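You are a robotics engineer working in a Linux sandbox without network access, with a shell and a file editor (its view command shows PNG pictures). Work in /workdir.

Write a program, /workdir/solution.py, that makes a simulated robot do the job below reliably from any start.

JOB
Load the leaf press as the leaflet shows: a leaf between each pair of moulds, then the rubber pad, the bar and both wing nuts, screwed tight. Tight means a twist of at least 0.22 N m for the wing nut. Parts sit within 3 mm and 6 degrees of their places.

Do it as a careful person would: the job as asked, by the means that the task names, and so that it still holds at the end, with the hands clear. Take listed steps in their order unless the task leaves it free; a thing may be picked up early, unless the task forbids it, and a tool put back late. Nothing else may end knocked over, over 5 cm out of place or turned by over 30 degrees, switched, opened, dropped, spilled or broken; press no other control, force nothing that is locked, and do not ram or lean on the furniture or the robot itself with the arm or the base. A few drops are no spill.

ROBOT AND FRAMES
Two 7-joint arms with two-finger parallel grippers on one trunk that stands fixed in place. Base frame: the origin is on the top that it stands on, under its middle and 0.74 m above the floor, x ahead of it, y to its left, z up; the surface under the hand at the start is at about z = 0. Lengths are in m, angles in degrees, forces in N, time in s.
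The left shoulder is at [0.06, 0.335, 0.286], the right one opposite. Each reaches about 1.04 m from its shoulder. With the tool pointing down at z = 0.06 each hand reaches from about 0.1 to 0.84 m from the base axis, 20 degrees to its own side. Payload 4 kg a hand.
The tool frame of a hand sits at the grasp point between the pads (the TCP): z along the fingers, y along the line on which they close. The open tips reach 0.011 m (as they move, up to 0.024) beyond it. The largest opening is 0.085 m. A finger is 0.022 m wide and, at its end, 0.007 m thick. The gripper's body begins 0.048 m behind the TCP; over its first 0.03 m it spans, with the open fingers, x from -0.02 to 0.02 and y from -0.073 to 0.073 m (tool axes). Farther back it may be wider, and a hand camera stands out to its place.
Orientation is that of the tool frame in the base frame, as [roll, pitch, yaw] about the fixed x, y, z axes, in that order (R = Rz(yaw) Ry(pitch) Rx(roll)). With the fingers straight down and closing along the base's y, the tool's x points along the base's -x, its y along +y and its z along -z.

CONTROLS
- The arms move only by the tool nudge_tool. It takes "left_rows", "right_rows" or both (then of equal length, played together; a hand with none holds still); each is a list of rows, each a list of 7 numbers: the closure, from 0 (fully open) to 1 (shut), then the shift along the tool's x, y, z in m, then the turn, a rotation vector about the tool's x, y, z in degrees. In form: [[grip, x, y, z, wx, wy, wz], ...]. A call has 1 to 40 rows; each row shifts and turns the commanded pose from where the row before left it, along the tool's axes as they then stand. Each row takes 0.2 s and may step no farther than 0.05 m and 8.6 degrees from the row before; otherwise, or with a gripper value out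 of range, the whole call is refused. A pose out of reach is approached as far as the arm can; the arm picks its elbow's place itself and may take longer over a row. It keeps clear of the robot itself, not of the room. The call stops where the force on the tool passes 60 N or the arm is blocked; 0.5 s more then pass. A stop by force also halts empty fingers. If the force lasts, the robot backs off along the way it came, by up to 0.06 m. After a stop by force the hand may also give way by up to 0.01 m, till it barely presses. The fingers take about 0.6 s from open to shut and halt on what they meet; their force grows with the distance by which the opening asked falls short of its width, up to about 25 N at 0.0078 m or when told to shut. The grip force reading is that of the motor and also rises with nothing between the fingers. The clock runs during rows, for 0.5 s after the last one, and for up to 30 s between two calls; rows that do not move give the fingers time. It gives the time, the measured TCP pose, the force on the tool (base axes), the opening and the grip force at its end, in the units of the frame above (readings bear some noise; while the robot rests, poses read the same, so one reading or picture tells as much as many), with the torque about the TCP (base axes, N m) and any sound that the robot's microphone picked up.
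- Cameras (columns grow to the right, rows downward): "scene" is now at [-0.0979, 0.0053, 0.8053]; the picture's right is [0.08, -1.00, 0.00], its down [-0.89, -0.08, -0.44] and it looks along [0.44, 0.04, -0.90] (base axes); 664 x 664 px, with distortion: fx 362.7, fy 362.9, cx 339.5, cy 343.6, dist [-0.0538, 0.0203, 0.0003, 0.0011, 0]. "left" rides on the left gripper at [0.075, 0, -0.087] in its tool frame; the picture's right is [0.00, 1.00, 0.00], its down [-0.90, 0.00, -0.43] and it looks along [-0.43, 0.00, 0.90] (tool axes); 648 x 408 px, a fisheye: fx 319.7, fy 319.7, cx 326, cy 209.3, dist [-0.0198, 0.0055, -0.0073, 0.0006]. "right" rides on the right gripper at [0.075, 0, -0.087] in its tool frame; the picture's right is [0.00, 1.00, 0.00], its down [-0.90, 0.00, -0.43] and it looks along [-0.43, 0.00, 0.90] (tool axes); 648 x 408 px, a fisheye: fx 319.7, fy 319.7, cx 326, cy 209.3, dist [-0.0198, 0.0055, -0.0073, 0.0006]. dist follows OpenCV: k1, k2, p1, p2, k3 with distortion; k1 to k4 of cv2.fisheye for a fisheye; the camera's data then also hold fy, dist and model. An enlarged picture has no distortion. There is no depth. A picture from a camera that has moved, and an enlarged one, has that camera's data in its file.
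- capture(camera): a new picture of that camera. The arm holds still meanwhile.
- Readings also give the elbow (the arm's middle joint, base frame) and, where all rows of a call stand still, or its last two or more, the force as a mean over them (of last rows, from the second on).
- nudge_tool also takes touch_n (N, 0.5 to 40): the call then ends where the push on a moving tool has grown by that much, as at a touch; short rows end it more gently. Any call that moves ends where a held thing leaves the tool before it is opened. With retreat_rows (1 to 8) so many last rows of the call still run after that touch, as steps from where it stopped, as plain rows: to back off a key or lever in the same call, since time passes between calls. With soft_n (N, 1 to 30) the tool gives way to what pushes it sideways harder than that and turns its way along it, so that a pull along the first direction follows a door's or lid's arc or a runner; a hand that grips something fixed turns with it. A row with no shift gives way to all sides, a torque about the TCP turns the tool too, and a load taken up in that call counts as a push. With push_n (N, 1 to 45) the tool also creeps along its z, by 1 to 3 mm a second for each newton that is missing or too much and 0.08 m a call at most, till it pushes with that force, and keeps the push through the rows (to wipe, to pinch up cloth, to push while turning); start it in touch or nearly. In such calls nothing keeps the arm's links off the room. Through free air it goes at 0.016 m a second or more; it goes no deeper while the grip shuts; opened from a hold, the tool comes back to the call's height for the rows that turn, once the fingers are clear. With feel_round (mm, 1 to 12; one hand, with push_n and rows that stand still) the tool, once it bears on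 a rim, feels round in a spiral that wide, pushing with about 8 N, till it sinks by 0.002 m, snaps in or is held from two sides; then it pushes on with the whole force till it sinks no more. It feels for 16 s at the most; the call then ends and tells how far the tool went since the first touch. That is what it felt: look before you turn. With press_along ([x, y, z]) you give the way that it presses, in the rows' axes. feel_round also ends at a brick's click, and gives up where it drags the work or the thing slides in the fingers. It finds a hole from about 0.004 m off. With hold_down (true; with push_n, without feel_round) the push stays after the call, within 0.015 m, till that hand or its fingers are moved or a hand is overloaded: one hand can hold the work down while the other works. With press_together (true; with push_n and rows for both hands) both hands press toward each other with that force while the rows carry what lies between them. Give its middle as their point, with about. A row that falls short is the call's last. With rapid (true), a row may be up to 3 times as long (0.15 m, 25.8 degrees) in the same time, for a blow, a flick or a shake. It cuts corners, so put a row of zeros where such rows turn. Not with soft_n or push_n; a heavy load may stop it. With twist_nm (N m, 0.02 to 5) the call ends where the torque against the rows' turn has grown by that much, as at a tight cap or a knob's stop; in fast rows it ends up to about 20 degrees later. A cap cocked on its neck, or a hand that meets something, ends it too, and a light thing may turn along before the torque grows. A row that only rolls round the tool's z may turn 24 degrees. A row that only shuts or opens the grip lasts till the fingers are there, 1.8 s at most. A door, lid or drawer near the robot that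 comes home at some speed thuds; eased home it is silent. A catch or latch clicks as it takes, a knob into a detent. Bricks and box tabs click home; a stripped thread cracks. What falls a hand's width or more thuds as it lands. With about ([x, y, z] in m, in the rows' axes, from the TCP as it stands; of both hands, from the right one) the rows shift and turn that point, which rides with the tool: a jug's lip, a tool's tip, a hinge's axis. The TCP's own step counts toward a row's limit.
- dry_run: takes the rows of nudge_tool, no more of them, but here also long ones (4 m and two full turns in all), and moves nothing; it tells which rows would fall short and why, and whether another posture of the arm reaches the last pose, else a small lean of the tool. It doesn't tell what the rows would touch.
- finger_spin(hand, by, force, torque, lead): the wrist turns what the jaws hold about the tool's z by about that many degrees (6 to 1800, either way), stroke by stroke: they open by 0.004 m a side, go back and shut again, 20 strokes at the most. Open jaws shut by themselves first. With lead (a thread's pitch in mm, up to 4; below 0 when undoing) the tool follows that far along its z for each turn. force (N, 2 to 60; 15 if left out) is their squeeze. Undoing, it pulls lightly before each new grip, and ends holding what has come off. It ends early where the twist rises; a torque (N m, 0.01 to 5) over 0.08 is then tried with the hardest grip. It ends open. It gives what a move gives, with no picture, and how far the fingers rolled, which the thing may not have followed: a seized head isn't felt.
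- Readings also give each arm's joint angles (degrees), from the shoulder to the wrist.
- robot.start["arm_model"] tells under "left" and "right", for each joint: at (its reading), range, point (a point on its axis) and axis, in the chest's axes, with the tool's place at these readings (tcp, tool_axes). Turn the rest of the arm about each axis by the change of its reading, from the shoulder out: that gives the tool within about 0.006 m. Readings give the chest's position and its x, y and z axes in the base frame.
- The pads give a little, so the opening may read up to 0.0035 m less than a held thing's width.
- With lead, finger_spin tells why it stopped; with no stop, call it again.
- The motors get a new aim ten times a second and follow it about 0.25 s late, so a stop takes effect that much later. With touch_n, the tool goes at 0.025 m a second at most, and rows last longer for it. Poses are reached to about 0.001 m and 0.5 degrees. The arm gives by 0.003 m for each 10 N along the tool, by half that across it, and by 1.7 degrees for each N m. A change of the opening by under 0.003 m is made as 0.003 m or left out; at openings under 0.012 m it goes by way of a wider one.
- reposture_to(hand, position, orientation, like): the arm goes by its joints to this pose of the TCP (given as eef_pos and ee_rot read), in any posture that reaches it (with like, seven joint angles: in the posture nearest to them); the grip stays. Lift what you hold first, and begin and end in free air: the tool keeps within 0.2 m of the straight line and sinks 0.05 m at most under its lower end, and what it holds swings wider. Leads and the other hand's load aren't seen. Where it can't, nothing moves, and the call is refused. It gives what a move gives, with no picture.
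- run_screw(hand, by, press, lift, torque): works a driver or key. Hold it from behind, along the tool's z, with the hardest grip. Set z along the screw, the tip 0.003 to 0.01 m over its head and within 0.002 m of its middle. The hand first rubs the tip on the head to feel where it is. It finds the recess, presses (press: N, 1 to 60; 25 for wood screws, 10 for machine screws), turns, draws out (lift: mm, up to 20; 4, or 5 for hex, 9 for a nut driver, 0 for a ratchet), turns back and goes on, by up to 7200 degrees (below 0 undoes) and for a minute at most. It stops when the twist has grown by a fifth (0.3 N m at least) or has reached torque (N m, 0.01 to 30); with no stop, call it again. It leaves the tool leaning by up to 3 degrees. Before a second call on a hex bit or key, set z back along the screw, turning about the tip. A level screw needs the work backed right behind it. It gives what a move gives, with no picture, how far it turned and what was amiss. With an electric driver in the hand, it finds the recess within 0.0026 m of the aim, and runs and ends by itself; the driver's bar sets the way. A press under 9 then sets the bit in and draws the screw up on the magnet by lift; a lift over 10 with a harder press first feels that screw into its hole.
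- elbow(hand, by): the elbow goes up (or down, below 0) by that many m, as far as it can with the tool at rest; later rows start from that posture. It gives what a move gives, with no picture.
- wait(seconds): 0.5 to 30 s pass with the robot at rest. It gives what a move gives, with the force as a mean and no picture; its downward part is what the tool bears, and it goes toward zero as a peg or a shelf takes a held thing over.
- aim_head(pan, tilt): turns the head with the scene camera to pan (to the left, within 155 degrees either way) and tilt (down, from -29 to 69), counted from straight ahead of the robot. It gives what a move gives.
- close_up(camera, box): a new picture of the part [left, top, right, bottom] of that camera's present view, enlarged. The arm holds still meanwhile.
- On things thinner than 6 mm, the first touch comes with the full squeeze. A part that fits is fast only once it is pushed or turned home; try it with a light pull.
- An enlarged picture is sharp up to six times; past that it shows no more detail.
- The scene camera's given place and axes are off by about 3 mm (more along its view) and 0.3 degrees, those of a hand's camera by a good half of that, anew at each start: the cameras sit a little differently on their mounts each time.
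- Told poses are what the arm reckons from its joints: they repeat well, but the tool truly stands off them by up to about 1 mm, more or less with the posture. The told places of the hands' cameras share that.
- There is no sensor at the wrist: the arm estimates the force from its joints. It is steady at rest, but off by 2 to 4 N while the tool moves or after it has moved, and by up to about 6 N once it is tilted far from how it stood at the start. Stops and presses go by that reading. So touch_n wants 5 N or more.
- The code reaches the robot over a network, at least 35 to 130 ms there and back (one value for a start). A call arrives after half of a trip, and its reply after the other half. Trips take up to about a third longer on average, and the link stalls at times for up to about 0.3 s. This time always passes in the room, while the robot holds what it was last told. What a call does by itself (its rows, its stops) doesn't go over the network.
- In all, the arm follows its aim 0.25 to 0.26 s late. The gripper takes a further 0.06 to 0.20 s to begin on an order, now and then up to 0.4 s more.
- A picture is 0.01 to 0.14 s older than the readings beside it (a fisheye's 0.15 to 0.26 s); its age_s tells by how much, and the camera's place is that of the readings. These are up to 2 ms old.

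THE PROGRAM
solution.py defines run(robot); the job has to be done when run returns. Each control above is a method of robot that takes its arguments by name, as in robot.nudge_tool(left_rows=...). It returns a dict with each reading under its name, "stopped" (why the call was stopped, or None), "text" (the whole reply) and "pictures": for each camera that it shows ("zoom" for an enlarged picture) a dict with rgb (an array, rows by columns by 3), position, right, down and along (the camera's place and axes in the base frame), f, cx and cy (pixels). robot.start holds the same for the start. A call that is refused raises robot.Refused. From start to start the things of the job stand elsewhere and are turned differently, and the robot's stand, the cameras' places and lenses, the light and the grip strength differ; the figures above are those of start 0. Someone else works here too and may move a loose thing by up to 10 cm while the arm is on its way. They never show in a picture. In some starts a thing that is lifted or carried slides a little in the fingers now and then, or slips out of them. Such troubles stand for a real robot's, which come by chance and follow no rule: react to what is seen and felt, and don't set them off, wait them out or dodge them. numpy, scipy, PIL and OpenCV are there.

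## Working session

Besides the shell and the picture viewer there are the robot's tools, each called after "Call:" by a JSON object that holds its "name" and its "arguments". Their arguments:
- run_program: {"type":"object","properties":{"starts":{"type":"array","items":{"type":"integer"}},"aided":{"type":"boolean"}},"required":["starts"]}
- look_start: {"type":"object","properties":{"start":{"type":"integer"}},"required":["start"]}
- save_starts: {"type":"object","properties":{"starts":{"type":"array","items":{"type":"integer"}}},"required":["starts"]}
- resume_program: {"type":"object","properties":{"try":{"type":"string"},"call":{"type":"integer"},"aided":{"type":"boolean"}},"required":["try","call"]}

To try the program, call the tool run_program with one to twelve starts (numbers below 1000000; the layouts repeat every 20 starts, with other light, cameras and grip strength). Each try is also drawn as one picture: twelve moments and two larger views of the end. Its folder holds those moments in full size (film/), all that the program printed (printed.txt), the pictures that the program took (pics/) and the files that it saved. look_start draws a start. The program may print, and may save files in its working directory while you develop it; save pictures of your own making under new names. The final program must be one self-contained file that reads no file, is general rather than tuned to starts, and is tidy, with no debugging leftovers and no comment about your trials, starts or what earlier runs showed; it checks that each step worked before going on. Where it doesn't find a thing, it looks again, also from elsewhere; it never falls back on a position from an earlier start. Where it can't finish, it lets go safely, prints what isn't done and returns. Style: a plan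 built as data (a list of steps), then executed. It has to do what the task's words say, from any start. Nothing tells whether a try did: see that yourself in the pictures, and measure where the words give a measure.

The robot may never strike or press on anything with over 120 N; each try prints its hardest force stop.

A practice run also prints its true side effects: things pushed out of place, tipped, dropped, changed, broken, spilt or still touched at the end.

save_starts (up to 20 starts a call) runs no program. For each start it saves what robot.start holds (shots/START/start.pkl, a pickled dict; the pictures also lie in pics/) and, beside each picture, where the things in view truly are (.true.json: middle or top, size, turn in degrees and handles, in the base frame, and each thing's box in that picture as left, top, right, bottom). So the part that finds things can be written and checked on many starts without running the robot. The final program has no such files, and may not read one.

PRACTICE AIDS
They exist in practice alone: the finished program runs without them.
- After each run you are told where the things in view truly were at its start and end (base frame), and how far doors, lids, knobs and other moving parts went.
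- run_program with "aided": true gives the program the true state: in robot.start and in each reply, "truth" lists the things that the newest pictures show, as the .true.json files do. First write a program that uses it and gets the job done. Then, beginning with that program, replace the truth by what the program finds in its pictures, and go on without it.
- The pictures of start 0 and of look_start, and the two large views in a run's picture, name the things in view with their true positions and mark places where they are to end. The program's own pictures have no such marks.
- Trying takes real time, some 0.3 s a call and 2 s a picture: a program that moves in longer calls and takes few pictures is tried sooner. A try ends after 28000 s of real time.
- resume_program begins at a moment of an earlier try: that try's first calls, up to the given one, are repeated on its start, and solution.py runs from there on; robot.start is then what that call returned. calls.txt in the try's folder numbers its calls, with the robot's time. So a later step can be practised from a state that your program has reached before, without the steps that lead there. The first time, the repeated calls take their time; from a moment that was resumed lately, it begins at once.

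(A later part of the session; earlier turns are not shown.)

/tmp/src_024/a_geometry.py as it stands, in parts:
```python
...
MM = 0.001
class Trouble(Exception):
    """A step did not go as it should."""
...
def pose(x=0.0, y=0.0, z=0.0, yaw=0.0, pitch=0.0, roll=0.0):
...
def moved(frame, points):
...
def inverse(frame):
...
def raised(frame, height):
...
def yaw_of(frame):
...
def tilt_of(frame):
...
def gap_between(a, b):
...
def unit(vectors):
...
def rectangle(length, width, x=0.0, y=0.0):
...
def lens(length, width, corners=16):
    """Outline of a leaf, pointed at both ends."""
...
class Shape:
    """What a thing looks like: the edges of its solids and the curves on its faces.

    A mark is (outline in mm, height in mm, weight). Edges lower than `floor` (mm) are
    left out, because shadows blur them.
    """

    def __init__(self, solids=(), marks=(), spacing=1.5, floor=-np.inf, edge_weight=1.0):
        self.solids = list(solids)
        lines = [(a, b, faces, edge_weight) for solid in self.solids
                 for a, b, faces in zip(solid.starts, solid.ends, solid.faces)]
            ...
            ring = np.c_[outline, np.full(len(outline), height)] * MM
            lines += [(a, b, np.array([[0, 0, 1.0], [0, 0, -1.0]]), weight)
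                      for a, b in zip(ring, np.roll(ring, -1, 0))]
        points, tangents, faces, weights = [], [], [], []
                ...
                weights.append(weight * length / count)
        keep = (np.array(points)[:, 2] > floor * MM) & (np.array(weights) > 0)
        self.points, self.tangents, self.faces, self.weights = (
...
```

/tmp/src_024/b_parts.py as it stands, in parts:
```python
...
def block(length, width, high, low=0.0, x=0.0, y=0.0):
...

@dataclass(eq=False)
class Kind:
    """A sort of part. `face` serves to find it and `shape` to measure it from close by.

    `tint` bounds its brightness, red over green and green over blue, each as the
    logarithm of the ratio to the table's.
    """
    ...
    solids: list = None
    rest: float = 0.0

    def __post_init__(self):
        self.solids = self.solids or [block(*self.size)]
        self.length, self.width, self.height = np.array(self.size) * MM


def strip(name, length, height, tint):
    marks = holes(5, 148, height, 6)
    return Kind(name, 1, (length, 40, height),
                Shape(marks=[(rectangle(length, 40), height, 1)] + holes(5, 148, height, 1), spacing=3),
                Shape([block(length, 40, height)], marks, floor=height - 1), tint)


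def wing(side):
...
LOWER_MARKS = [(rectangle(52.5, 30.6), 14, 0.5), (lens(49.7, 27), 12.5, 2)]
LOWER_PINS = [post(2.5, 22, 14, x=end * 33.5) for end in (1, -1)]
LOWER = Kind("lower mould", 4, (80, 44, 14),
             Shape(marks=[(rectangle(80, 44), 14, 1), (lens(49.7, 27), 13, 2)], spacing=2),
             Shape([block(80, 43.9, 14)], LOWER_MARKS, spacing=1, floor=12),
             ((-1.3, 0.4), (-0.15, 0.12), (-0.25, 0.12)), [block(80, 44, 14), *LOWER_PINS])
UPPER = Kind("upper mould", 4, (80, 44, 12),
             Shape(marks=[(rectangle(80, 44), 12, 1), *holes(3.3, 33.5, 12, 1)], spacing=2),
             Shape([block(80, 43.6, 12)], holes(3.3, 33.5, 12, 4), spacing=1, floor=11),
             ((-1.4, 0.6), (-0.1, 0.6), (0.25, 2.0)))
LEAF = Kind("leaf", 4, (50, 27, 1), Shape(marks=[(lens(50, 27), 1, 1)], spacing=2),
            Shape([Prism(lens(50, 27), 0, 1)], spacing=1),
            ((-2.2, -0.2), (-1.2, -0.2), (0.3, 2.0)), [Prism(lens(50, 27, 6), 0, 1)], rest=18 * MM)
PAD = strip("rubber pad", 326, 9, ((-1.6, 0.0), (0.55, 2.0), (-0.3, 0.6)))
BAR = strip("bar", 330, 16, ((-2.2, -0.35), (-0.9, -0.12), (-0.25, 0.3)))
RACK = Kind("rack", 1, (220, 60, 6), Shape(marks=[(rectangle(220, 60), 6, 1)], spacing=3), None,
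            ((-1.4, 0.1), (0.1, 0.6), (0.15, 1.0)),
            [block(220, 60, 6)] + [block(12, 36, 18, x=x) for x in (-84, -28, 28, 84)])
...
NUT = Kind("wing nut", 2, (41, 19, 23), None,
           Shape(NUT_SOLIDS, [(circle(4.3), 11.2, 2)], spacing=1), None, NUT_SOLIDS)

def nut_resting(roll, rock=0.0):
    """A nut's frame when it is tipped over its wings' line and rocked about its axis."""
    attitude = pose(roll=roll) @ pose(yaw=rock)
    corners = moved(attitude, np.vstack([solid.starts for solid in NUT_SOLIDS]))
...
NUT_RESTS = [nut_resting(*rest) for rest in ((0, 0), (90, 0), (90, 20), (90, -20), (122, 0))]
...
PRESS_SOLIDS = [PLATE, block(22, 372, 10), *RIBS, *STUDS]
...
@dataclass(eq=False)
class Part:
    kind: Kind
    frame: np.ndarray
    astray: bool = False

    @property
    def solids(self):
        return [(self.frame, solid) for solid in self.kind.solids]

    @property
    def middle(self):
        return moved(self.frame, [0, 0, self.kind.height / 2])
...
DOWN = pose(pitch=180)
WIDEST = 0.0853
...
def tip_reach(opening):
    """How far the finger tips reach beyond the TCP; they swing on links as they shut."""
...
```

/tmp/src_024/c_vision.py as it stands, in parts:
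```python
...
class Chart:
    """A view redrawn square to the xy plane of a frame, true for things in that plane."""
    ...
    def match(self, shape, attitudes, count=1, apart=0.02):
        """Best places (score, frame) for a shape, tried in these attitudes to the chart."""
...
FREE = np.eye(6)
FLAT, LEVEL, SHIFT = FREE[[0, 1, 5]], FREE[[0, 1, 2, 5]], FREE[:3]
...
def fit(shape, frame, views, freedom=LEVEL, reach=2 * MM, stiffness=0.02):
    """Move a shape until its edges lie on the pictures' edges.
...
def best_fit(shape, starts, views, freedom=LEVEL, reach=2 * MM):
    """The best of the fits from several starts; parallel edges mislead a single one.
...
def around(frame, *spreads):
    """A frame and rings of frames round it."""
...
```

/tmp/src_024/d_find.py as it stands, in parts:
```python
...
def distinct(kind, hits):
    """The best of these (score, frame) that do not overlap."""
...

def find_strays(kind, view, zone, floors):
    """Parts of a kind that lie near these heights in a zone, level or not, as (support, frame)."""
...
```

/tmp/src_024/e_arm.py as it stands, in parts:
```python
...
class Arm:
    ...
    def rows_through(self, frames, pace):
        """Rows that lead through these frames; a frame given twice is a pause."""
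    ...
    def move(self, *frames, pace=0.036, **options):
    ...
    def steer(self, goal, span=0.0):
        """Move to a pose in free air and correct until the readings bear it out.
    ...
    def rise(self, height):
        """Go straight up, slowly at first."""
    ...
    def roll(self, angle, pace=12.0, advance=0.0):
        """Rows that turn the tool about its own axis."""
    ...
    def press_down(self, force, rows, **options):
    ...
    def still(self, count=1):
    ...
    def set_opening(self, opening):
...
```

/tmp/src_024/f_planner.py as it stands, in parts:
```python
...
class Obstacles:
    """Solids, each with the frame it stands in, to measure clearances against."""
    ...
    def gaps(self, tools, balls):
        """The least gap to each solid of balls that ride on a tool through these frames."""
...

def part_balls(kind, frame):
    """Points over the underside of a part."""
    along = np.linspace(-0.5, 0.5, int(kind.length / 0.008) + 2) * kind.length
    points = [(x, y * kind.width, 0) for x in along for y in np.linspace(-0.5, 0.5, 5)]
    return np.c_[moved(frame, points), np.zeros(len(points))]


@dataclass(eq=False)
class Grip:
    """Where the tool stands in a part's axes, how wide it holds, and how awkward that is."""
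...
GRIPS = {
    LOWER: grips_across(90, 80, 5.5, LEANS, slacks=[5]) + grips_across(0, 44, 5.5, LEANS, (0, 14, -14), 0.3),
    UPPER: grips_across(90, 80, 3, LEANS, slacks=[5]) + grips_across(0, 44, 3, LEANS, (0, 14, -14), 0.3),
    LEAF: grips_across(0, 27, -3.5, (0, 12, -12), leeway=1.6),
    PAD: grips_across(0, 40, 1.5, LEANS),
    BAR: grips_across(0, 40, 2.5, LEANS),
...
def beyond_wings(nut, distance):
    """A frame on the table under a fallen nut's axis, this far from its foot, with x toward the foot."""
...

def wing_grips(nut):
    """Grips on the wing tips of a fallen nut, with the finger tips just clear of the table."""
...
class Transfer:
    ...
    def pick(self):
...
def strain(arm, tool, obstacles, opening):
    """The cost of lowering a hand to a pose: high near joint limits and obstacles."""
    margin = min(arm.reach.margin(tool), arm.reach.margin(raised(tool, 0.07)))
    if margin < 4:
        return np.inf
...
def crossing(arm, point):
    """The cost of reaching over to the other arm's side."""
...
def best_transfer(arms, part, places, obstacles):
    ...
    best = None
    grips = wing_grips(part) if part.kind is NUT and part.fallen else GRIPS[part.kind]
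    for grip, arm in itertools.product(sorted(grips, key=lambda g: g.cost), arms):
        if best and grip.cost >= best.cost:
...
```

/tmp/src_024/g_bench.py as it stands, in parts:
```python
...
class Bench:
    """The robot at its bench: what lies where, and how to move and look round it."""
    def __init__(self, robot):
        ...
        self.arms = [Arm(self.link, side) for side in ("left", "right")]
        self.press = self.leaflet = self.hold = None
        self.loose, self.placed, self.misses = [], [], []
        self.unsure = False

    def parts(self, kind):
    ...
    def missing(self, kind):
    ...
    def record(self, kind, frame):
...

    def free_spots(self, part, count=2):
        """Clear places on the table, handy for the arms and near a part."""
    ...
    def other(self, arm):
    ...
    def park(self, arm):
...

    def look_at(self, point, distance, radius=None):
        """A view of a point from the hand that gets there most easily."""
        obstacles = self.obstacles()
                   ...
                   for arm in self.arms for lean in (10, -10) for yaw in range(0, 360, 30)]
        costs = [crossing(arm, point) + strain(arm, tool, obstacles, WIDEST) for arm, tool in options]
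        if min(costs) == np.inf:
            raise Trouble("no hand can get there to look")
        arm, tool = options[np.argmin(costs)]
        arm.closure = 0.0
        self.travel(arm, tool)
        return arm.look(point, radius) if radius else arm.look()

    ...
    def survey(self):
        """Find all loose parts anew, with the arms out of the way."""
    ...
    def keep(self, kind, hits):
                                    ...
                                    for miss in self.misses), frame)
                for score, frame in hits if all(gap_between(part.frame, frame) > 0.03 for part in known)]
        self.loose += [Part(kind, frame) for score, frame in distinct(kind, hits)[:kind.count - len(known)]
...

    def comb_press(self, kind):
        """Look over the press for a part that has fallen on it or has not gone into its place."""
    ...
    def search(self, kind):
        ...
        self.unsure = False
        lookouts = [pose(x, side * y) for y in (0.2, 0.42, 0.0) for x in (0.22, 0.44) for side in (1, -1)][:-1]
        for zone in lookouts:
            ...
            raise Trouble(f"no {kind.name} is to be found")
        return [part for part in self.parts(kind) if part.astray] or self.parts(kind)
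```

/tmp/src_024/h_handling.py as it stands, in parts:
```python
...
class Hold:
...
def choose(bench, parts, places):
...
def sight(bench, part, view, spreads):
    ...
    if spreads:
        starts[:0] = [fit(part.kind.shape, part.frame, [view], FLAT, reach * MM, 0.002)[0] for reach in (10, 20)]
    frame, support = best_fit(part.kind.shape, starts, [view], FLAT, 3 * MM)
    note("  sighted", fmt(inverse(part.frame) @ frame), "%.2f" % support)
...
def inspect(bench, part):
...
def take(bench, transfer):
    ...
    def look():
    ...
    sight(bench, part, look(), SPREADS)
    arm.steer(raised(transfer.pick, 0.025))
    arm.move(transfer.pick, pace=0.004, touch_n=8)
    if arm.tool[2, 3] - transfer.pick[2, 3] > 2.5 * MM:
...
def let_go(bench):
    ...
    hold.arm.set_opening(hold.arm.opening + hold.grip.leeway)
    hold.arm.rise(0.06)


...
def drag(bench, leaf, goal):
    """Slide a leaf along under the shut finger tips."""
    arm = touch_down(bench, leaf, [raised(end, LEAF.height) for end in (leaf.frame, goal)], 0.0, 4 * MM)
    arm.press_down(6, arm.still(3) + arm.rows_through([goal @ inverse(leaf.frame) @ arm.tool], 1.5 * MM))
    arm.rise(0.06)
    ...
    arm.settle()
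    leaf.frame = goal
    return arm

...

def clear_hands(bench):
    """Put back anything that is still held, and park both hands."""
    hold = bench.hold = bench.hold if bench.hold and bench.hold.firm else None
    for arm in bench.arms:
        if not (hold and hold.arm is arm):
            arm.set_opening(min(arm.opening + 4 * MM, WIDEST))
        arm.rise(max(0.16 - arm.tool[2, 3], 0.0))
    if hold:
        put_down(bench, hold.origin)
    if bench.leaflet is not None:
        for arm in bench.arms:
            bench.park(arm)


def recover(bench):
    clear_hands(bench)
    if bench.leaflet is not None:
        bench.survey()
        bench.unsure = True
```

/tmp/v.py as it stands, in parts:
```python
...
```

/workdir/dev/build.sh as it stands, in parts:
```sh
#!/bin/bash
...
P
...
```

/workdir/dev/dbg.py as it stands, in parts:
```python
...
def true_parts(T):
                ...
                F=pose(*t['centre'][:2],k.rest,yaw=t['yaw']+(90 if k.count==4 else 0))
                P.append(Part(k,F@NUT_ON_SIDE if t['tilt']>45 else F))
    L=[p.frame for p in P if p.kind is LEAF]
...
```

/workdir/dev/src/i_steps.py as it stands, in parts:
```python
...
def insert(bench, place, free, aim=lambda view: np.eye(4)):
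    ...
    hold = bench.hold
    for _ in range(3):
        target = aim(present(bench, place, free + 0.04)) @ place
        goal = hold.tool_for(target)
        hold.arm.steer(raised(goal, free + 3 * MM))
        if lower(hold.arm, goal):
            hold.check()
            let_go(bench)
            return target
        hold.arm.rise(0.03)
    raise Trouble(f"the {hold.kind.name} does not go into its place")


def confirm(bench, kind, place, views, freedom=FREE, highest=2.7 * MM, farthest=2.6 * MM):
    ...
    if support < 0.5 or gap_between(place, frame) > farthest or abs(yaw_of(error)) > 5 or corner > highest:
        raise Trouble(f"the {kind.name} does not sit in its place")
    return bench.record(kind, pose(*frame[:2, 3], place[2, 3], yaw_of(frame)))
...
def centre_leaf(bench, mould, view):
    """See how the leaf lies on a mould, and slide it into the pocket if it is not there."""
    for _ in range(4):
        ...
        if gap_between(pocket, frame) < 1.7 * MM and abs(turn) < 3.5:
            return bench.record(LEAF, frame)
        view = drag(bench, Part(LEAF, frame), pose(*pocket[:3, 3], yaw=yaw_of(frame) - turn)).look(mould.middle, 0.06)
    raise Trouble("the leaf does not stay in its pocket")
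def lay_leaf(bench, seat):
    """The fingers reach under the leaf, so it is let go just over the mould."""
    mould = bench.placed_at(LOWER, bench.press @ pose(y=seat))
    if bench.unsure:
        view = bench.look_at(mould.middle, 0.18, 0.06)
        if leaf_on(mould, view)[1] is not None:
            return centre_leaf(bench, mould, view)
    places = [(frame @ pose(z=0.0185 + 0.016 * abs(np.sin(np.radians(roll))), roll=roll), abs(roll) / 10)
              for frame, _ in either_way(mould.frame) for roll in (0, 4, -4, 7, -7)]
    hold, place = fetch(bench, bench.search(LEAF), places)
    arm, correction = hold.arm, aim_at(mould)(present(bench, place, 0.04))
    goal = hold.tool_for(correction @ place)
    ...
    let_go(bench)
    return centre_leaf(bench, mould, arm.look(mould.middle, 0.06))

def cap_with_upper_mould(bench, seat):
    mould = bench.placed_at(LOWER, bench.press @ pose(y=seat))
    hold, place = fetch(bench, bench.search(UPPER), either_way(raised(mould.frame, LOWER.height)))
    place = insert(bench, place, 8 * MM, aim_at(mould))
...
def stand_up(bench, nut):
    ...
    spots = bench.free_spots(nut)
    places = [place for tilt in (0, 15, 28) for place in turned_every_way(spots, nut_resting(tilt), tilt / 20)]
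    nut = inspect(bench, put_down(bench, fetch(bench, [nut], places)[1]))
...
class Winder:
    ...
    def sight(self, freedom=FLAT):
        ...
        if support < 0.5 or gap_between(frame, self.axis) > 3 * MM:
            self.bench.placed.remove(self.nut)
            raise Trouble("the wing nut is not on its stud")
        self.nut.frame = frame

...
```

```bash
cd /workdir && cat > /tmp/e2.py <<'P'
exec(open('/workdir/dev/ed.py').read())
edit('a_geometry.py',
('''    A mark is (outline in mm, height in mm, weight). Edges lower than `floor` (mm) are
    left out, because shadows blur them.''','''    A mark is (outline in mm, height in mm, weight); at height 0 it is on the underside.
    Edges lower than `floor` (mm) are left out, because shadows blur them.'''),
('''            lines += [(a, b, np.array([[0, 0, 1.0], [0, 0, -1.0]]), weight)
                      for a, b in zip(ring, np.roll(ring, -1, 0))]''','''            sides = np.array([[0, 0, 1.0], [0, 0, -1.0]]) * (1 if height > 0 else -1)
            lines += [(a, b, sides, weight) for a, b in zip(ring, np.roll(ring, -1, 0))]'''),
('floor=-np.inf, edge_weight=1.0):','floor=-np.inf):'),
('lines = [(a, b, faces, edge_weight) for','lines = [(a, b, faces, 1.0) for'),
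('''        keep = (np.array(points)[:, 2] > floor * MM) & (np.array(weights) > 0)''','''        keep = np.array(points)[:, 2] > floor * MM'''),
)
edit('b_parts.py',
('''    `tint` bounds its brightness, red over green and green over blue, each as the
    logarithm of the ratio to the table's.''','''    `tint` bounds its brightness, red over green and green over blue, each as the
    logarithm of the ratio to the table's. `engraving` tells which way up a mould lies.'''),
('''    rest: float = 0.0

    def __post_init__(self):
        self.solids = self.solids or [block(*self.size)]
        self.length, self.width, self.height = np.array(self.size) * MM
''','''    rest: float = 0.0
    engraving: Shape = None

    def __post_init__(self):
        self.solids = self.solids or [block(*self.size)]
        self.length, self.width, self.height = np.array(self.size) * MM
        self.body = Shape(self.solids[:1]) if self.engraving else self.shape

    def resting(self, **angles):
        """Its frame when it is turned by these angles and lies on a floor, over the origin."""
        attitude = pose(roll=angles.get("roll", 0), pitch=angles.get("pitch", 0)) @ pose(yaw=angles.get("rock", 0))
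        corners = moved(attitude, np.vstack([solid.starts for solid in self.solids]))
        return pose(*-moved(attitude, [0, 0, self.height / 2])[:2], -corners[:, 2].min()) @ attitude
'''),
('''    def resting(self, **angles):
        """Its frame when it is turned by these angles and lies on a floor, over the origin."""
        attitude = pose(roll=angles.get("roll", 0), pitch=angles.get("pitch", 0)) @ pose(yaw=angles.get("rock", 0))
''','''    def resting(self, roll=0.0, rock=0.0, pitch=0.0):
        """Its frame when it lies over the origin, rolled about its length and rocked about its axis."""
        attitude = pose(roll=roll, pitch=pitch) @ pose(yaw=rock)
'''),
('''[block(80, 44, 14), *LOWER_PINS])''','''[block(80, 44, 14), *LOWER_PINS],
             engraving=Shape(marks=LOWER_MARKS))'''),
('''             ((-1.4, 0.6), (-0.1, 0.6), (0.25, 2.0)))''','''             ((-1.4, 0.6), (-0.1, 0.6), (0.25, 2.0)), engraving=Shape(marks=[(lens(49.7, 27), 0, 1)]))'''),
(('\n\ndef nut_resting','\nRIBS ='),'''NUT_RESTS = [NUT.resting(*rest) for rest in ((0, 0), (90, 0), (90, 20), (90, -20), (122, 0))]
'''),
('''class Part:
    kind: Kind
    frame: np.ndarray
    astray: bool = False
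''','''class Part:
    """`astray`: it lies tumbled or on top of something. `unchecked`: its leaf needs a look."""
    kind: Kind
    frame: np.ndarray
    astray: bool = False
    unchecked: bool = False

    @property
    def shape(self):
        return self.kind.body if self.astray else self.kind.shape
'''),
)
edit('d_find.py',
(('def find_strays(',None),'''def find_strays(kind, views, spot):
    """Moulds or nuts near a spot, however and on whatever they lie, as (support, frame)."""
    rests = NUT_RESTS if kind is NUT else [
        *(kind.resting(roll) for roll in (0, 20, 45, 90)), *(kind.resting(pitch=pitch) for pitch in (20, 90))]
    attitudes = [pose(yaw=yaw, z=-Part(kind, rest).middle[2]) @ rest for rest in rests for yaw in range(0, 360, 10)]
    fits = []
    for view, height in itertools.product(views, np.arange(0.01, 0.08 if kind is NUT else 0.06, 0.015)):
        chart = Chart(view, pose(*spot[:2], height), 0.07 + kind.length / 2, kind.length / 40)
        for _, frame in chart.match(kind.body, attitudes, 4, kind.width / 2):
            frame, _ = fit(kind.body, frame, [view], FREE, kind.length / 16)
            frame, _ = fit(kind.body, frame, views, FREE, kind.length / 16)
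            fits.append(fit(kind.body, frame, views, FREE, 1.5 * MM)[::-1])
    return [(support, right_way_up(kind, frame, views)) for support, frame in fits if support > 0.6]


def right_way_up(kind, frame, views):
    """This frame of a mould or the same upside down, whichever its engraving bears out."""
    def evidence(way):
        support = fit(kind.engraving, way, views, SHIFT, 1.5 * MM)[1]
        return support - 0.5 if support else 0.0
    return max(frame, frame @ pose(z=kind.height, roll=180), key=evidence) if kind.engraving else frame
'''))
edit('f_planner.py',
(('def part_balls','@dataclass(eq=False)\nclass Grip'),'''def part_balls(kind, frame):
    """Points over the underside and the top of a part."""
    along = np.linspace(-0.5, 0.5, int(kind.length / 0.008) + 2) * kind.length
    points = list(itertools.product(along, np.linspace(-0.5, 0.5, 5) * kind.width, (0, kind.height)))
    return np.c_[moved(frame, points), np.zeros(len(points))]


'''),
(('def wing_grips','@dataclass(eq=False)\nclass Transfer'),'''def slanted(lean, width, clearance):
    """A tool that leans over the origin, with the lowest corner of its finger tips just over it."""
    tips = DOWN @ pose(pitch=-lean) @ pose(x=-np.clip(lean / 3, -11, 11) * MM)
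    lowest = moved(tips, np.array([[11, 0, 0], [-11, 0, 0]]) * MM)[:, 2].min()
    return raised(tips, clearance - lowest) @ pose(z=-tip_reach(width))


def wing_grips(nut):
    """Grips on the wing tips of a fallen nut."""
    spot = inverse(nut.frame) @ beyond_wings(nut, 19 * MM)
    return [Grip(spot @ slanted(lean, NUT.length, 0.4 * MM) @ pose(yaw=flip), NUT.length - MM, 14 * MM,
                 abs(lean - 40) / 30)
            for lean in (-25, -12, 0, 12, 25, 35, 45, 55) for flip in (0, 180)]


def tumbled_grips(kind):
    """Grips on a mould from all round, which serve to turn it over."""
    faces = np.eye(4), pose(z=kind.height, roll=180)
    ways = [(pose(yaw=90), kind.length, 5 * MM, 0.0)] + [
        (pose(x=x), kind.width, 9 * MM, 0.5 + 30 * abs(x)) for x in (0, 0.014, -0.014, 0.026, -0.026)]
    return [Grip(face @ way @ slanted(lean, width, 2.5 * MM) @ pose(yaw=flip), width, slack, cost + (lean / 40) ** 2)
            for face in faces for way, width, slack, cost in ways for lean in range(-60, 61, 15) for flip in (0, 180)]


def grips_on(part):
    if part.kind is NUT:
        return wing_grips(part) if part.fallen else GRIPS[NUT]
    return tumbled_grips(part.kind) if part.astray else GRIPS[part.kind]


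'''),
('''    grips = wing_grips(part) if part.kind is NUT and part.fallen else GRIPS[part.kind]
    for grip, arm in itertools.product(sorted(grips, key=lambda g: g.cost), arms):''','''    for grip, arm in itertools.product(sorted(grips_on(part), key=lambda g: g.cost), arms):'''),
('''    if margin < 4:''','''    if margin < 4 or tool[2, 2] > -0.5:'''),
)
edit('g_bench.py',
('''        self.press = self.leaflet = self.hold = None
        self.loose, self.placed, self.misses = [], [], []
        self.unsure = False
''','''        self.press = self.leaflet = self.hold = self.lost = None
        self.loose, self.placed, self.misses = [], [], []
'''),
('''    def free_spots(''','''    def has_room_for(self, part, others=()):
        """Whether a part could lie there and not be inside the press, its load or these others."""
        solids = [(self.press, solid) for solid in PRESS_SOLIDS]
        solids += [solid for other in (*self.placed, *others) for solid in other.solids]
        core = np.array([[1, 0, 1.6], [-1, 0, 1.6], [0, 1, 1.6], [0, -1, 1.6]]) * part.kind.size / 4 * MM
        return Obstacles(solids).gaps([part.frame], np.c_[core, np.zeros(4)]).min() > -1.5 * MM

    def free_spots('''),
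('''    def look_at(self, point, distance, radius=None):
        """A view of a point from the hand that gets there most easily."""''','''    def look_at(self, point, distance, radius=None, unlike=None):
        """A view of a point from the hand that gets there most easily, if asked from another side."""'''),
('''        costs = [crossing(arm, point) + strain(arm, tool, obstacles, WIDEST) for arm, tool in options]
''','''        costs = [crossing(arm, point) + strain(arm, tool, obstacles, WIDEST) for arm, tool in options]
        if unlike:
            costs += 100 * np.array([gap_between(tool @ arm.mount, unlike.frame) < 0.6 * distance
                                     for arm, tool in options])
'''),
('''                for score, frame in hits if all(gap_between(part.frame, frame) > 0.03 for part in known)]''',
'''                for score, frame in hits if self.has_room_for(Part(kind, frame))
                and all(gap_between(part.frame, frame) > 0.03 for part in known)]'''),
(('    def comb_press','        lookouts = ['),'''    def hunt(self, lost):
        """Look from two sides where a mould or a nut was lost, and farther out until none is missing."""
        kind = lost.kind
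        for spot in around(pose(*lost.middle[:2], 0.02), 0.11):
            with suppress(Trouble):
                first = self.look_at(spot[:3, 3], 0.24, 0.12)
                views = first, self.look_at(spot[:3, 3], 0.24, 0.12, unlike=first)
                others = [part for part in self.loose if part.kind is not kind]
                hits = [(support, frame) for support, frame in find_strays(kind, views, spot[:3, 3])
                        if Part(kind, frame).floor > -4 * MM and self.has_room_for(Part(kind, frame), others)]
                found = [as_found(kind, frame) for _, frame in distinct(kind, hits)]
                for s, f in distinct(kind, hits): note("  hunted", fmt(f), "floor %.1f" % (Part(kind, f).floor / MM), "%.2f" % s)  #dbg
                self.loose = found + [part for part in self.loose if part.kind is not kind
                                      or all(gap_between(part.frame, new.frame) > kind.width * 0.7 for new in found)]
            if len(self.parts(kind)) >= self.missing(kind):
                break

    def search(self, kind):
        """The loose parts of a kind; if none is known, the hands look round the table for one."""
'''),
('''        return [part for part in self.parts(kind) if part.astray] or self.parts(kind)''','''        return self.parts(kind)'''),
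)
edit('d_find.py',('''def right_way_up(''','''def as_found(kind, frame):
    """The part with this frame, astray unless it lies on the table as it should."""
    if kind is NUT:
        return Part(kind, frame, astray=Part(kind, frame).floor > 4 * MM)
    if moved(frame, np.c_[rectangle(kind.length, kind.width), np.zeros(4)])[:, 2].max() < 4 * MM:
        return Part(kind, pose(*frame[:2, 3], yaw=yaw_of(frame)))
    return Part(kind, frame, astray=True)


def right_way_up('''))
edit('h_handling.py',
('''        starts[:0] = [fit(part.kind.shape, part.frame, [view], FLAT, reach * MM, 0.002)[0] for reach in (10, 20)]
    frame, support = best_fit(part.kind.shape, starts, [view], FLAT, 3 * MM)''','''        starts[:0] = [fit(part.shape, part.frame, [view], FLAT, reach * MM, 0.002)[0] for reach in (10, 20)]
    frame, support = best_fit(part.shape, starts, [view], FLAT, 3 * MM)'''),
('''    arm.steer(raised(transfer.pick, 0.025))
''','''    across = transfer.pick[:3, 1]
    arm.steer(pose(*0.025 * unit([0, 0, 1] - across[2] * across)) @ transfer.pick)
'''),
('''    arm.rise(0.06)
    arm.set_opening(0.04)''','''    for height in (0.005, 0.055):
        arm.rise(height)
    arm.set_opening(0.04)'''),
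('''    """Slide a leaf along under the shut finger tips."""
    arm = touch_down(bench, leaf, [raised(end, LEAF.height) for end in (leaf.frame, goal)], 0.0, 4 * MM)
    arm.press_down(6, arm.still(3) + arm.rows_through([goal @ inverse(leaf.frame) @ arm.tool], 1.5 * MM))''',
'''    """Slide a leaf along under the shut finger tips, aiming past the goal as the arm lags under friction."""
    arm = touch_down(bench, leaf, [raised(end, LEAF.height) for end in (leaf.frame, goal)], 0.0, 4 * MM)
    end = pose(*1.8 * MM * unit((goal - leaf.frame)[:2, 3])) @ goal @ inverse(leaf.frame) @ arm.tool
    arm.press_down(5, arm.still(3) + arm.rows_through([end], 1.5 * MM) + arm.still(2))'''),
('''    leaf.frame = goal
    return arm''','''    return arm'''),
(('def clear_hands',None),'''def clear_hands(bench):
    """Put back anything that is still held, and park both hands."""
    if bench.hold and not bench.hold.firm:
        bench.lost, bench.hold = bench.hold.part, None
    hold = bench.hold
    for arm in bench.arms:
        if not (hold and hold.arm is arm):
            arm.set_opening(min(arm.opening + 4 * MM, WIDEST))
        arm.rise(max(0.16 - arm.tool[2, 3], 0.0))
    if hold:
        put_down(bench, hold.origin)
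    if bench.leaflet is not None:
        for arm in bench.arms:
            bench.park(arm)


def retrieve(bench):
    """Find the part that was lost. A mould that lies astray is laid on the table, face up."""
    kind = bench.lost.kind
    if abs(moved(inverse(bench.press), bench.lost.middle)[1]) < 0.19:
        for part in bench.placed:
            part.unchecked = True
    for _ in range(4):
        bench.hunt(bench.lost)
        strays = [part for part in bench.parts(kind) if part.astray]
        if kind is NUT or not strays:
            return
        spots = bench.free_spots(strays[0])
        places = [place for roll in (0, 90, 165 if kind is LOWER else 180)
                  for place in turned_every_way(spots, kind.resting(roll), roll / 10)]
        transfer = choose(bench, strays[:1], places)
        if not transfer:
            raise Trouble(f"the stray {kind.name} lies where it cannot be gripped")
        take(bench, transfer)
        bench.lost = put_down(bench, transfer.place)
    raise Trouble(f"the {kind.name} does not stay face up")


def recover(bench):
    """After trouble: free the hands, take stock anew and fetch back what was lost."""
    clear_hands(bench)
    if bench.leaflet is not None:
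        bench.survey()
        if bench.lost and bench.lost.kind in (LOWER, UPPER, NUT):
            retrieve(bench)
    bench.lost = None
'''))
edit('i_steps.py',
('''        hold.arm.steer(raised(goal, free + 3 * MM))
''','''        if hold.arm.move(raised(goal, free + 4 * MM), pace=5 * MM, touch_n=10):
            bench.lost = hold.part
            raise Trouble(f"the {hold.kind.name} did not get down to its place")
        hold.arm.steer(raised(goal, free + 3 * MM))
'''),
('''        hold.arm.rise(0.03)
    raise Trouble(f"the {hold.kind.name} does not go''','''        hold.arm.rise(0.03)
    bench.lost = hold.part
    raise Trouble(f"the {hold.kind.name} does not go'''),
('''        raise Trouble(f"the {kind.name} does not sit in its place")''','''        bench.lost = Part(kind, place)
        raise Trouble(f"the {kind.name} does not sit in its place")'''),
('''            return bench.record(LEAF, frame)
''','''            mould.unchecked = False
            return frame
'''),
('''    """See how the leaf lies on a mould, and slide it into the pocket if it is not there."""''','''    """See how the leaf lies on a mould and slide it into the pocket; returns its frame."""'''),
('''    if bench.unsure:
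        view = bench.look_at(mould.middle, 0.18, 0.06)
        if leaf_on(mould, view)[1] is not None:
            return centre_leaf(bench, mould, view)
    places = [(frame @ pose(z=0.0185 + 0.016 * abs(np.sin(np.radians(roll))), roll=roll), abs(roll) / 10)''',
'''    if mould.unchecked:
        view = bench.look_at(mould.middle, 0.18, 0.06)
        if leaf_on(mould, view)[1] is not None:
            return bench.record(LEAF, centre_leaf(bench, mould, view))
    places = [(frame @ pose(y=roll * 0.1 * MM, z=(18.5 + 0.28 * abs(roll)) * MM, roll=roll), abs(roll) / 10)'''),
('''    """The fingers reach under the leaf, so it is let go just over the mould."""''','''    """The fingers reach under the leaf, so it is let go just over the mould.

    Next to a stud the hand rolls away from it, and aims uphill of the pocket.
    """'''),
('''    arm, correction = hold.arm,''','''    mould.unchecked = True
    arm, correction = hold.arm,'''),
('return centre_leaf(bench, mould, arm.look(mould.middle, 0.06))','return bench.record(LEAF, centre_leaf(bench, mould, arm.look(mould.middle, 0.06)))'),
('''    hold, place = fetch(bench, bench.search(UPPER)''','''    if mould.unchecked:
        centre_leaf(bench, mould, bench.look_at(mould.middle, 0.18, 0.06))
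    hold, place = fetch(bench, bench.search(UPPER)'''),
('nut_resting(tilt)','NUT.resting(tilt)'),
('''            self.bench.placed.remove(self.nut)
''','''            self.bench.placed.remove(self.nut)
            self.bench.lost = self.nut
'''),
)
edit('j_plan.py',
('''    try:
        clear_hands(bench)
    except failures as trouble:
        print(f"clearing the hands: {trouble}")
''','''    for _ in range(3):
        try:
            clear_hands(bench)
            break
        except failures as trouble:
            print(f"clearing the hands: {trouble}")
'''))
P
python3 /tmp/e2.py && dev/build.sh dev/rec.py && sed -i 's/F@NUT_ON_SIDE/F@NUT_RESTS[1]/' dev/dbg.py && cat > /tmp/t1.py <<'P'
exec(open('/workdir/dev/dbg.py').read())
R=Rec('024_start40'); S=pickle.load(open('/workdir/runs/024_start40/states.pkl','rb')); st=S[max(S)]
views=[R.view(111),R.view(116)]
t=time.time(); H=find_strays(LOWER,views,np.array([0.337,0.055,0])); print(time.time()-t)
for s,f in sorted(H,key=lambda h:-h[0]): print('%.2f'%s,fmt(f))
P
python3 /tmp/t1.py
```

```text
1947 solution.py
7.741944313049316
0.90 [361.0 75.5 44.2 | -96.1 t164.9]
0.80 [338.8 123.0 14.1 | 0.8 t3.2]
0.80 [338.8 123.0 14.1 | 0.8 t3.2]
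0.70 [327.9 122.1 30.0 | 0.1 t175.1]
0.67 [309.0 61.7 68.4 | -89.2 t154.2]
0.62 [328.0 120.3 47.0 | -1.5 t162.1]
0.62 [308.9 94.4 67.9 | -89.8 t173.2]
```

```bash
cd /workdir && cat > dev/x13.py <<'P'
def flip_over(bench,part):
    for roll in (90,165 if part.kind is LOWER else 180):
        part.astray=True
        t=choose(bench,[part],turned_every_way(bench.free_spots(part),part.kind.resting(roll)))
        take(bench,t); part=put_down(bench,t.place)
    return part
def run(robot):
    bench=resumed(robot,'024_start44',state_of('024_start44',282))
    part=inspect(bench,bench.parts(UPPER)[0])
    bench.lost=flip_over(bench,part); note('FLIPPED',fmt(bench.lost.frame))
    bench.look_at(bench.lost.middle,0.17,0.06)
    recover(bench)
    note('NOW',*[fmt(p.frame) for p in bench.parts(UPPER)])
P
dev/build.sh dev/resume.py dev/x13.py dev/rec.py
```

```text
1980 solution.py
```

Call:
{"name": "resume_program", "arguments": {"try": "024_start44", "call": 282}}

```text
start 44: the program ran to its end; ended at 503 s after 18 calls; force stops 0; side effects: none; picture: runs/026_start44/film.png
truly, at the start (base frame, m): lower mould middle [0.182, 0.134, 0.011], turned -93.0 degrees; leaf blank middle [0.473, 0.269, 0.019], turned -87.0 degrees; upper mould middle [0.164, -0.287, 0.006], turned -105.0 degrees; lower mould middle [0.239, 0.218, 0.011], turned -72.0 degrees; leaf blank middle [0.476, 0.213, 0.019], turned -87.0 degrees; upper mould middle [0.269, -0.435, 0.006], turned 115.0 degrees; lower mould middle [0.382, 0.171, 0.011], turned -83.0 degrees; leaf blank middle [0.478, 0.157, 0.019], turned -87.0 degrees; upper mould middle [0.344, -0.323, 0.006], turned -88.0 degrees; lower mould middle [0.336, 0.306, 0.011], turned -115.0 degrees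; leaf blank middle [0.481, 0.101, 0.019], turned -87.0 degrees; upper mould middle [0.381, -0.417, 0.006], turned -77.0 degrees; rubber pad middle [0.181, -0.079, 0.005], turned -110.0 degrees; press bar middle [0.476, -0.135, 0.008], turned -98.0 degrees; wing nut middle [0.485, -0.342, 0.012], turned -10.0 degrees; wing nut middle [0.567, -0.365, 0.012], turned -2.0 degrees
truly, at the end (base frame, m): lower mould middle [0.339, -0.043, 0.027], turned 90.0 degrees; leaf blank middle [0.339, -0.043, 0.029], turned -90.0 degrees; upper mould middle [0.164, -0.287, 0.006], turned -105.0 degrees; lower mould middle [0.338, -0.11, 0.027], turned -90.0 degrees; leaf blank middle [0.339, 0.023, 0.029], turned -90.0 degrees; upper mould middle [0.269, -0.435, 0.006], turned 115.0 degrees; lower mould middle [0.339, 0.023, 0.027], turned -90.0 degrees; leaf blank middle [0.339, -0.175, 0.029], turned -90.0 degrees; upper mould middle [0.344, -0.323, 0.006], turned -88.0 degrees; lower mould middle [0.338, -0.176, 0.027], turned 90.0 degrees; leaf blank middle [0.339, -0.109, 0.029], turned -90.0 degrees; upper mould middle [0.376, -0.407, 0.006], turned -56.0 degrees; rubber pad middle [0.181, -0.079, 0.005], turned -110.0 degrees; press bar middle [0.476, -0.135, 0.008], turned -98.0 degrees; wing nut middle [0.485, -0.342, 0.012], turned -10.0 degrees; wing nut middle [0.567, -0.365, 0.012], turned -2.0 degrees
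ion.py", line 1136, in travel
    if not self.follow_route(arm, goal) or arm.contorted:
           ~~~~~~~~~~~~~~~~~^^^^^^^^^^^
  File "solution.py", line 1149, in follow_route
    raise Trouble(f"the {arm.side} hand was stopped on its way")
<run_path>.Trouble: the right hand was stopped on its way
```

```bash
cd /workdir && for s in 42 49; do grep -E "^ *[0-9]+ [a-z]" runs/024_start$s/log.txt | awk '{printf "%s; ", $0} END {print ""}'; done; sed -i "s/024_start44',282/024_start49',XX/; s/'024_start44'/'024_start49'/" dev/x13.py; N=$(grep "put on upper mould 1" runs/024_start49/log.txt | awk '{print $1}'); sed -i "s/XX/$N/" dev/x13.py; dev/build.sh dev/resume.py dev/x13.py dev/rec.py; echo $N
```

```text
  0 look over the bench;  25 seat lower mould 1;  54 seat lower mould 2;  74 seat lower mould 3;  95 seat lower mould 4; 119 lay leaf 1; 144 lay leaf 2; 170 lay leaf 3; 189 lay leaf 4; 211 put on upper mould 1; 239 put on upper mould 2; 259 put on upper mould 3; 280 put on upper mould 4; 299 put on the rubber pad; 336 put on the bar; 372 put on the left wing nut; 398 run down the left wing nut; 474 put on the right wing nut; 528 run down the right wing nut; 595 tighten the left wing nut; 673 tighten the right wing nut; 718 make sure that the left wing nut is still tight; 
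  0 look over the bench;  23 seat lower mould 1;  45 seat lower mould 2;  66 seat lower mould 3;  93 seat lower mould 4; 117 lay leaf 1; 139 lay leaf 2; 169 lay leaf 3; 199 lay leaf 4; 220 put on upper mould 1; 251 put on upper mould 2; 278 put on upper mould 3; 301 put on upper mould 4; 329 put on the rubber pad; 381 put on the bar; 422 put on the left wing nut; 447 run down the left wing nut; 525 put on the right wing nut; 553 run down the right wing nut; 621 tighten the left wing nut; 700 tighten the right wing nut; 748 make sure that the left wing nut is still tight; 
1980 solution.py
220
```

Call:
{"name": "resume_program", "arguments": {"try": "024_start49", "call": 220}}

```text
start 49: the program ran to its end; ended at 354 s after 10 calls; force stops 0; side effects: none; picture: runs/027_start49/film.png
truly, at the start (base frame, m): lower mould middle [0.254, 0.264, 0.011], turned -82.0 degrees; leaf blank middle [0.483, 0.368, 0.019], turned -90.0 degrees; upper mould middle [0.151, -0.163, 0.006], turned -93.0 degrees; lower mould middle [0.265, 0.393, 0.011], turned -89.0 degrees; leaf blank middle [0.483, 0.312, 0.019], turned -90.0 degrees; upper mould middle [0.274, -0.272, 0.006], turned -152.0 degrees; lower mould middle [0.374, 0.266, 0.011], turned -105.0 degrees; leaf blank middle [0.483, 0.256, 0.019], turned -90.0 degrees; upper mould middle [0.39, -0.226, 0.006], turned -82.0 degrees; lower mould middle [0.383, 0.346, 0.011], turned -88.0 degrees; leaf blank middle [0.483, 0.2, 0.019], turned -90.0 degrees; upper mould middle [0.383, -0.3, 0.006], turned -105.0 degrees; rubber pad middle [0.189, 0.054, 0.005], turned -68.0 degrees; press bar middle [0.449, -0.017, 0.008], turned -91.0 degrees; wing nut middle [0.583, -0.212, 0.012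], turned 9.0 degrees; wing nut middle [0.56, -0.329, 0.012], turned -20.0 degrees
truly, at the end (base frame, m): lower mould middle [0.338, -0.009, 0.027], turned 90.0 degrees; leaf blank middle [0.339, 0.122, 0.029], turned -91.0 degrees; upper mould middle [0.151, -0.163, 0.006], turned -93.0 degrees; lower mould middle [0.337, 0.058, 0.027], turned 90.0 degrees; leaf blank middle [0.338, 0.057, 0.029], turned -90.0 degrees; upper mould middle [0.274, -0.272, 0.006], turned -152.0 degrees; lower mould middle [0.338, 0.123, 0.027], turned 89.0 degrees; leaf blank middle [0.338, -0.074, 0.029], turned -90.0 degrees; upper mould middle [0.39, -0.226, 0.006], turned -82.0 degrees; lower mould middle [0.338, -0.076, 0.027], turned -90.0 degrees; leaf blank middle [0.337, -0.009, 0.029], turned 90.0 degrees; upper mould middle [0.383, -0.3, 0.006], turned -105.0 degrees; rubber pad middle [0.189, 0.054, 0.005], turned -68.0 degrees; press bar middle [0.449, -0.017, 0.008], turned -91.0 degrees; wing nut middle [0.583, -0.212, 0.012], turned 9.0 degrees; wing nut middle [0.56, -0.329, 0.012], turned -20.0 degrees
lution.py", line 1939, in flip_over
    take(bench,t); part=put_down(bench,t.place)
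    ~~~~^^^^^^^^^
  File "solution.py", line 1371, in take
    arm, part, grip = transfer.arm, transfer.part, transfer.grip
                      ^^^^^^^^^^^^
AttributeError: 'NoneType' object has no attribute 'arm'
```

```bash
cd /workdir && cat runs/027_start49/log.txt | cut -c1-200 | grep -v -E "speck|rack|rubber|bar \[|wing nut"; python3 dev/v.py 027_start49 4 0.5
```

```text
 10   sighted [1.7 -2.8 0.0 | 0.1 t0.0] 0.99
 10 Traceback (most recent call last):
  File "solution.py", line 1979, in run
    try: _run(REC[0])
         ~~~~^^^^^^^^
  File "solution.py", line 1944, in run
    bench.lost=flip_over(bench,part); note('FLIPPED',fmt(bench.lost.frame))
               ~~~~~~~~~^^^^^^^^^^^^
  File "solution.py", line 1939, in flip_over
    take(bench,t); part=put_down(bench,t.place)
    ~~~~^^^^^^^^^
  File "solution.py", line 1371, in take
    arm, part, grip = transfer.arm, transfer.part, transfer.grip
                      ^^^^^^^^^^^^
AttributeError: 'NoneType' object has no attribute 'arm'

[10]
```

View /workdir/pics/m.png

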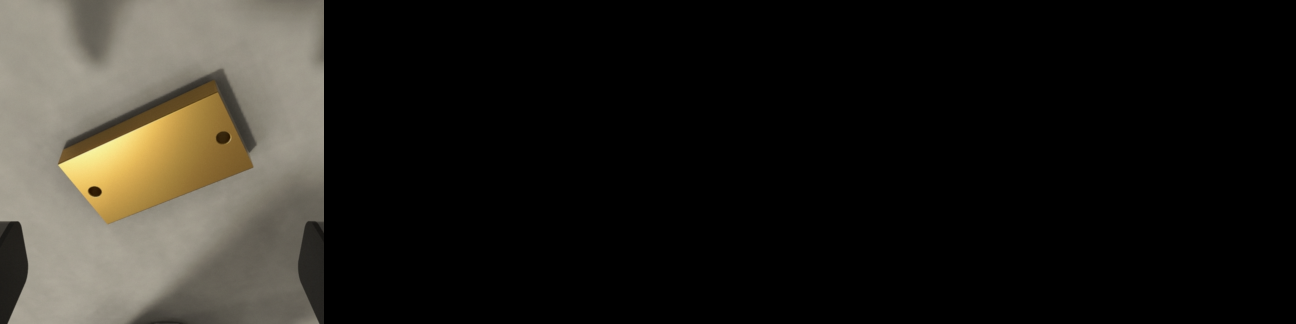

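```bash
cd /workdir && cat >> dev/dbg.py <<'P'
class Fake:
    def __init__(s,start): s.start=start
def mock(run,n):
    R=Rec(run); S=pickle.load(open(f'/workdir/runs/{run}/states.pkl','rb')); st=S[n]
    K={k.name:k for k in (LOWER,UPPER,LEAF,PAD,BAR,RACK,NUT)}
    b=Bench(Fake(R.start)); m,b.press,b.leaflet,loose,placed=st[:5]
    b.loose=[Part(K[n],f) for n,f in loose]; b.placed=[Part(K[n],f) for n,f in placed]
    for a,x in zip(b.arms,m): a.mount=x
    return b
P
cat > /tmp/t2.py <<'P'
exec(open('/workdir/dev/dbg.py').read())
b=mock('024_start49',220)
for part in b.parts(UPPER):
  for roll0 in (180,90):
    p=Part(UPPER,part.frame@UPPER.resting(roll0),True); keep=list(b.loose); b.loose=[q for q in b.loose if q is not part]+[p]
    spots=b.free_spots(p); t0=time.time()
    t=choose(b,[p],[pl for roll in (0,90,180) for pl in turned_every_way(spots,UPPER.resting(roll),roll/10)])
    print(fmt(p.frame),'spots',[s[:2,3] for s in spots],t and (fmt(t.place),'%.1f'%t.cost,'leans %.0f %.0f'%(tilt_of(t.pick@DOWN),tilt_of(t.place@t.grip.tool@DOWN)),t.grip.width),'%.1fs'%(time.time()-t0))
    b.loose=keep
P
python3 /tmp/t2.py
```

```text
[152.6 -165.7 12.0 | 177.0 t180.0] spots [array([ 0.36, -0.42]), array([ 0.39, -0.45])] ('[390.0 -456.0 22.0 | 180.0 t90.0]', '12.1', 'leans 45 45', np.float64(0.08)) 1.2s
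[152.2 -171.7 22.0 | 177.0 t90.0] spots [array([ 0.36, -0.42]), array([ 0.39, -0.45])] ('[390.0 -450.0 0.0 | 180.0 t0.0]', '3.1', 'leans 45 45', np.float64(0.08)) 0.3s
[384.6 -304.6 12.0 | 164.7 t180.0] spots [array([ 0.39, -0.39]), array([ 0.36, -0.39])] ('[387.0 -395.2 22.0 | 150.0 t90.0]', '12.5', 'leans 45 45', np.float64(0.08)) 1.9s
[383.0 -310.4 22.0 | 164.7 t90.0] spots [array([ 0.39, -0.39]), array([ 0.36, -0.39])] ('[390.0 -390.0 0.0 | 150.0 t0.0]', '3.4', 'leans 45 45', np.float64(0.08)) 0.4s
[391.3 -229.7 12.0 | 7.7 t180.0] spots [array([ 0.39, -0.45]), array([ 0.36, -0.42])] ('[393.0 -444.8 22.0 | -30.0 t90.0]', '13.3', 'leans 45 45', np.float64(0.08)) 1.6s
[390.5 -223.8 22.0 | 7.7 t90.0] spots [array([ 0.39, -0.45]), array([ 0.36, -0.42])] ('[390.0 -450.0 0.0 | 180.0 t0.0]', '3.1', 'leans 45 45', np.float64(0.08)) 0.2s
[275.1 -275.6 12.0 | 117.4 t180.0] spots [array([ 0.36, -0.42]), array([ 0.39, -0.45])] ('[360.0 -420.0 12.0 | 0.0 t180.0]', '18.7', 'leans 15 15', np.float64(0.08)) 0.9s
[269.8 -278.4 22.0 | 117.4 t90.0] spots [array([ 0.36, -0.42]), array([ 0.39, -0.45])] ('[390.0 -450.0 0.0 | 180.0 t0.0]', '3.7', 'leans 45 45', np.float64(0.08)) 0.3s/workdir/dev/src/e_arm.py:38: RuntimeWarning: invalid value encountered in arccos
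  lean = unit(np.cross([0, 0, -1], local[:, 2])) * np.degrees(np.arccos(min(-local[2, 2], 1)))
```

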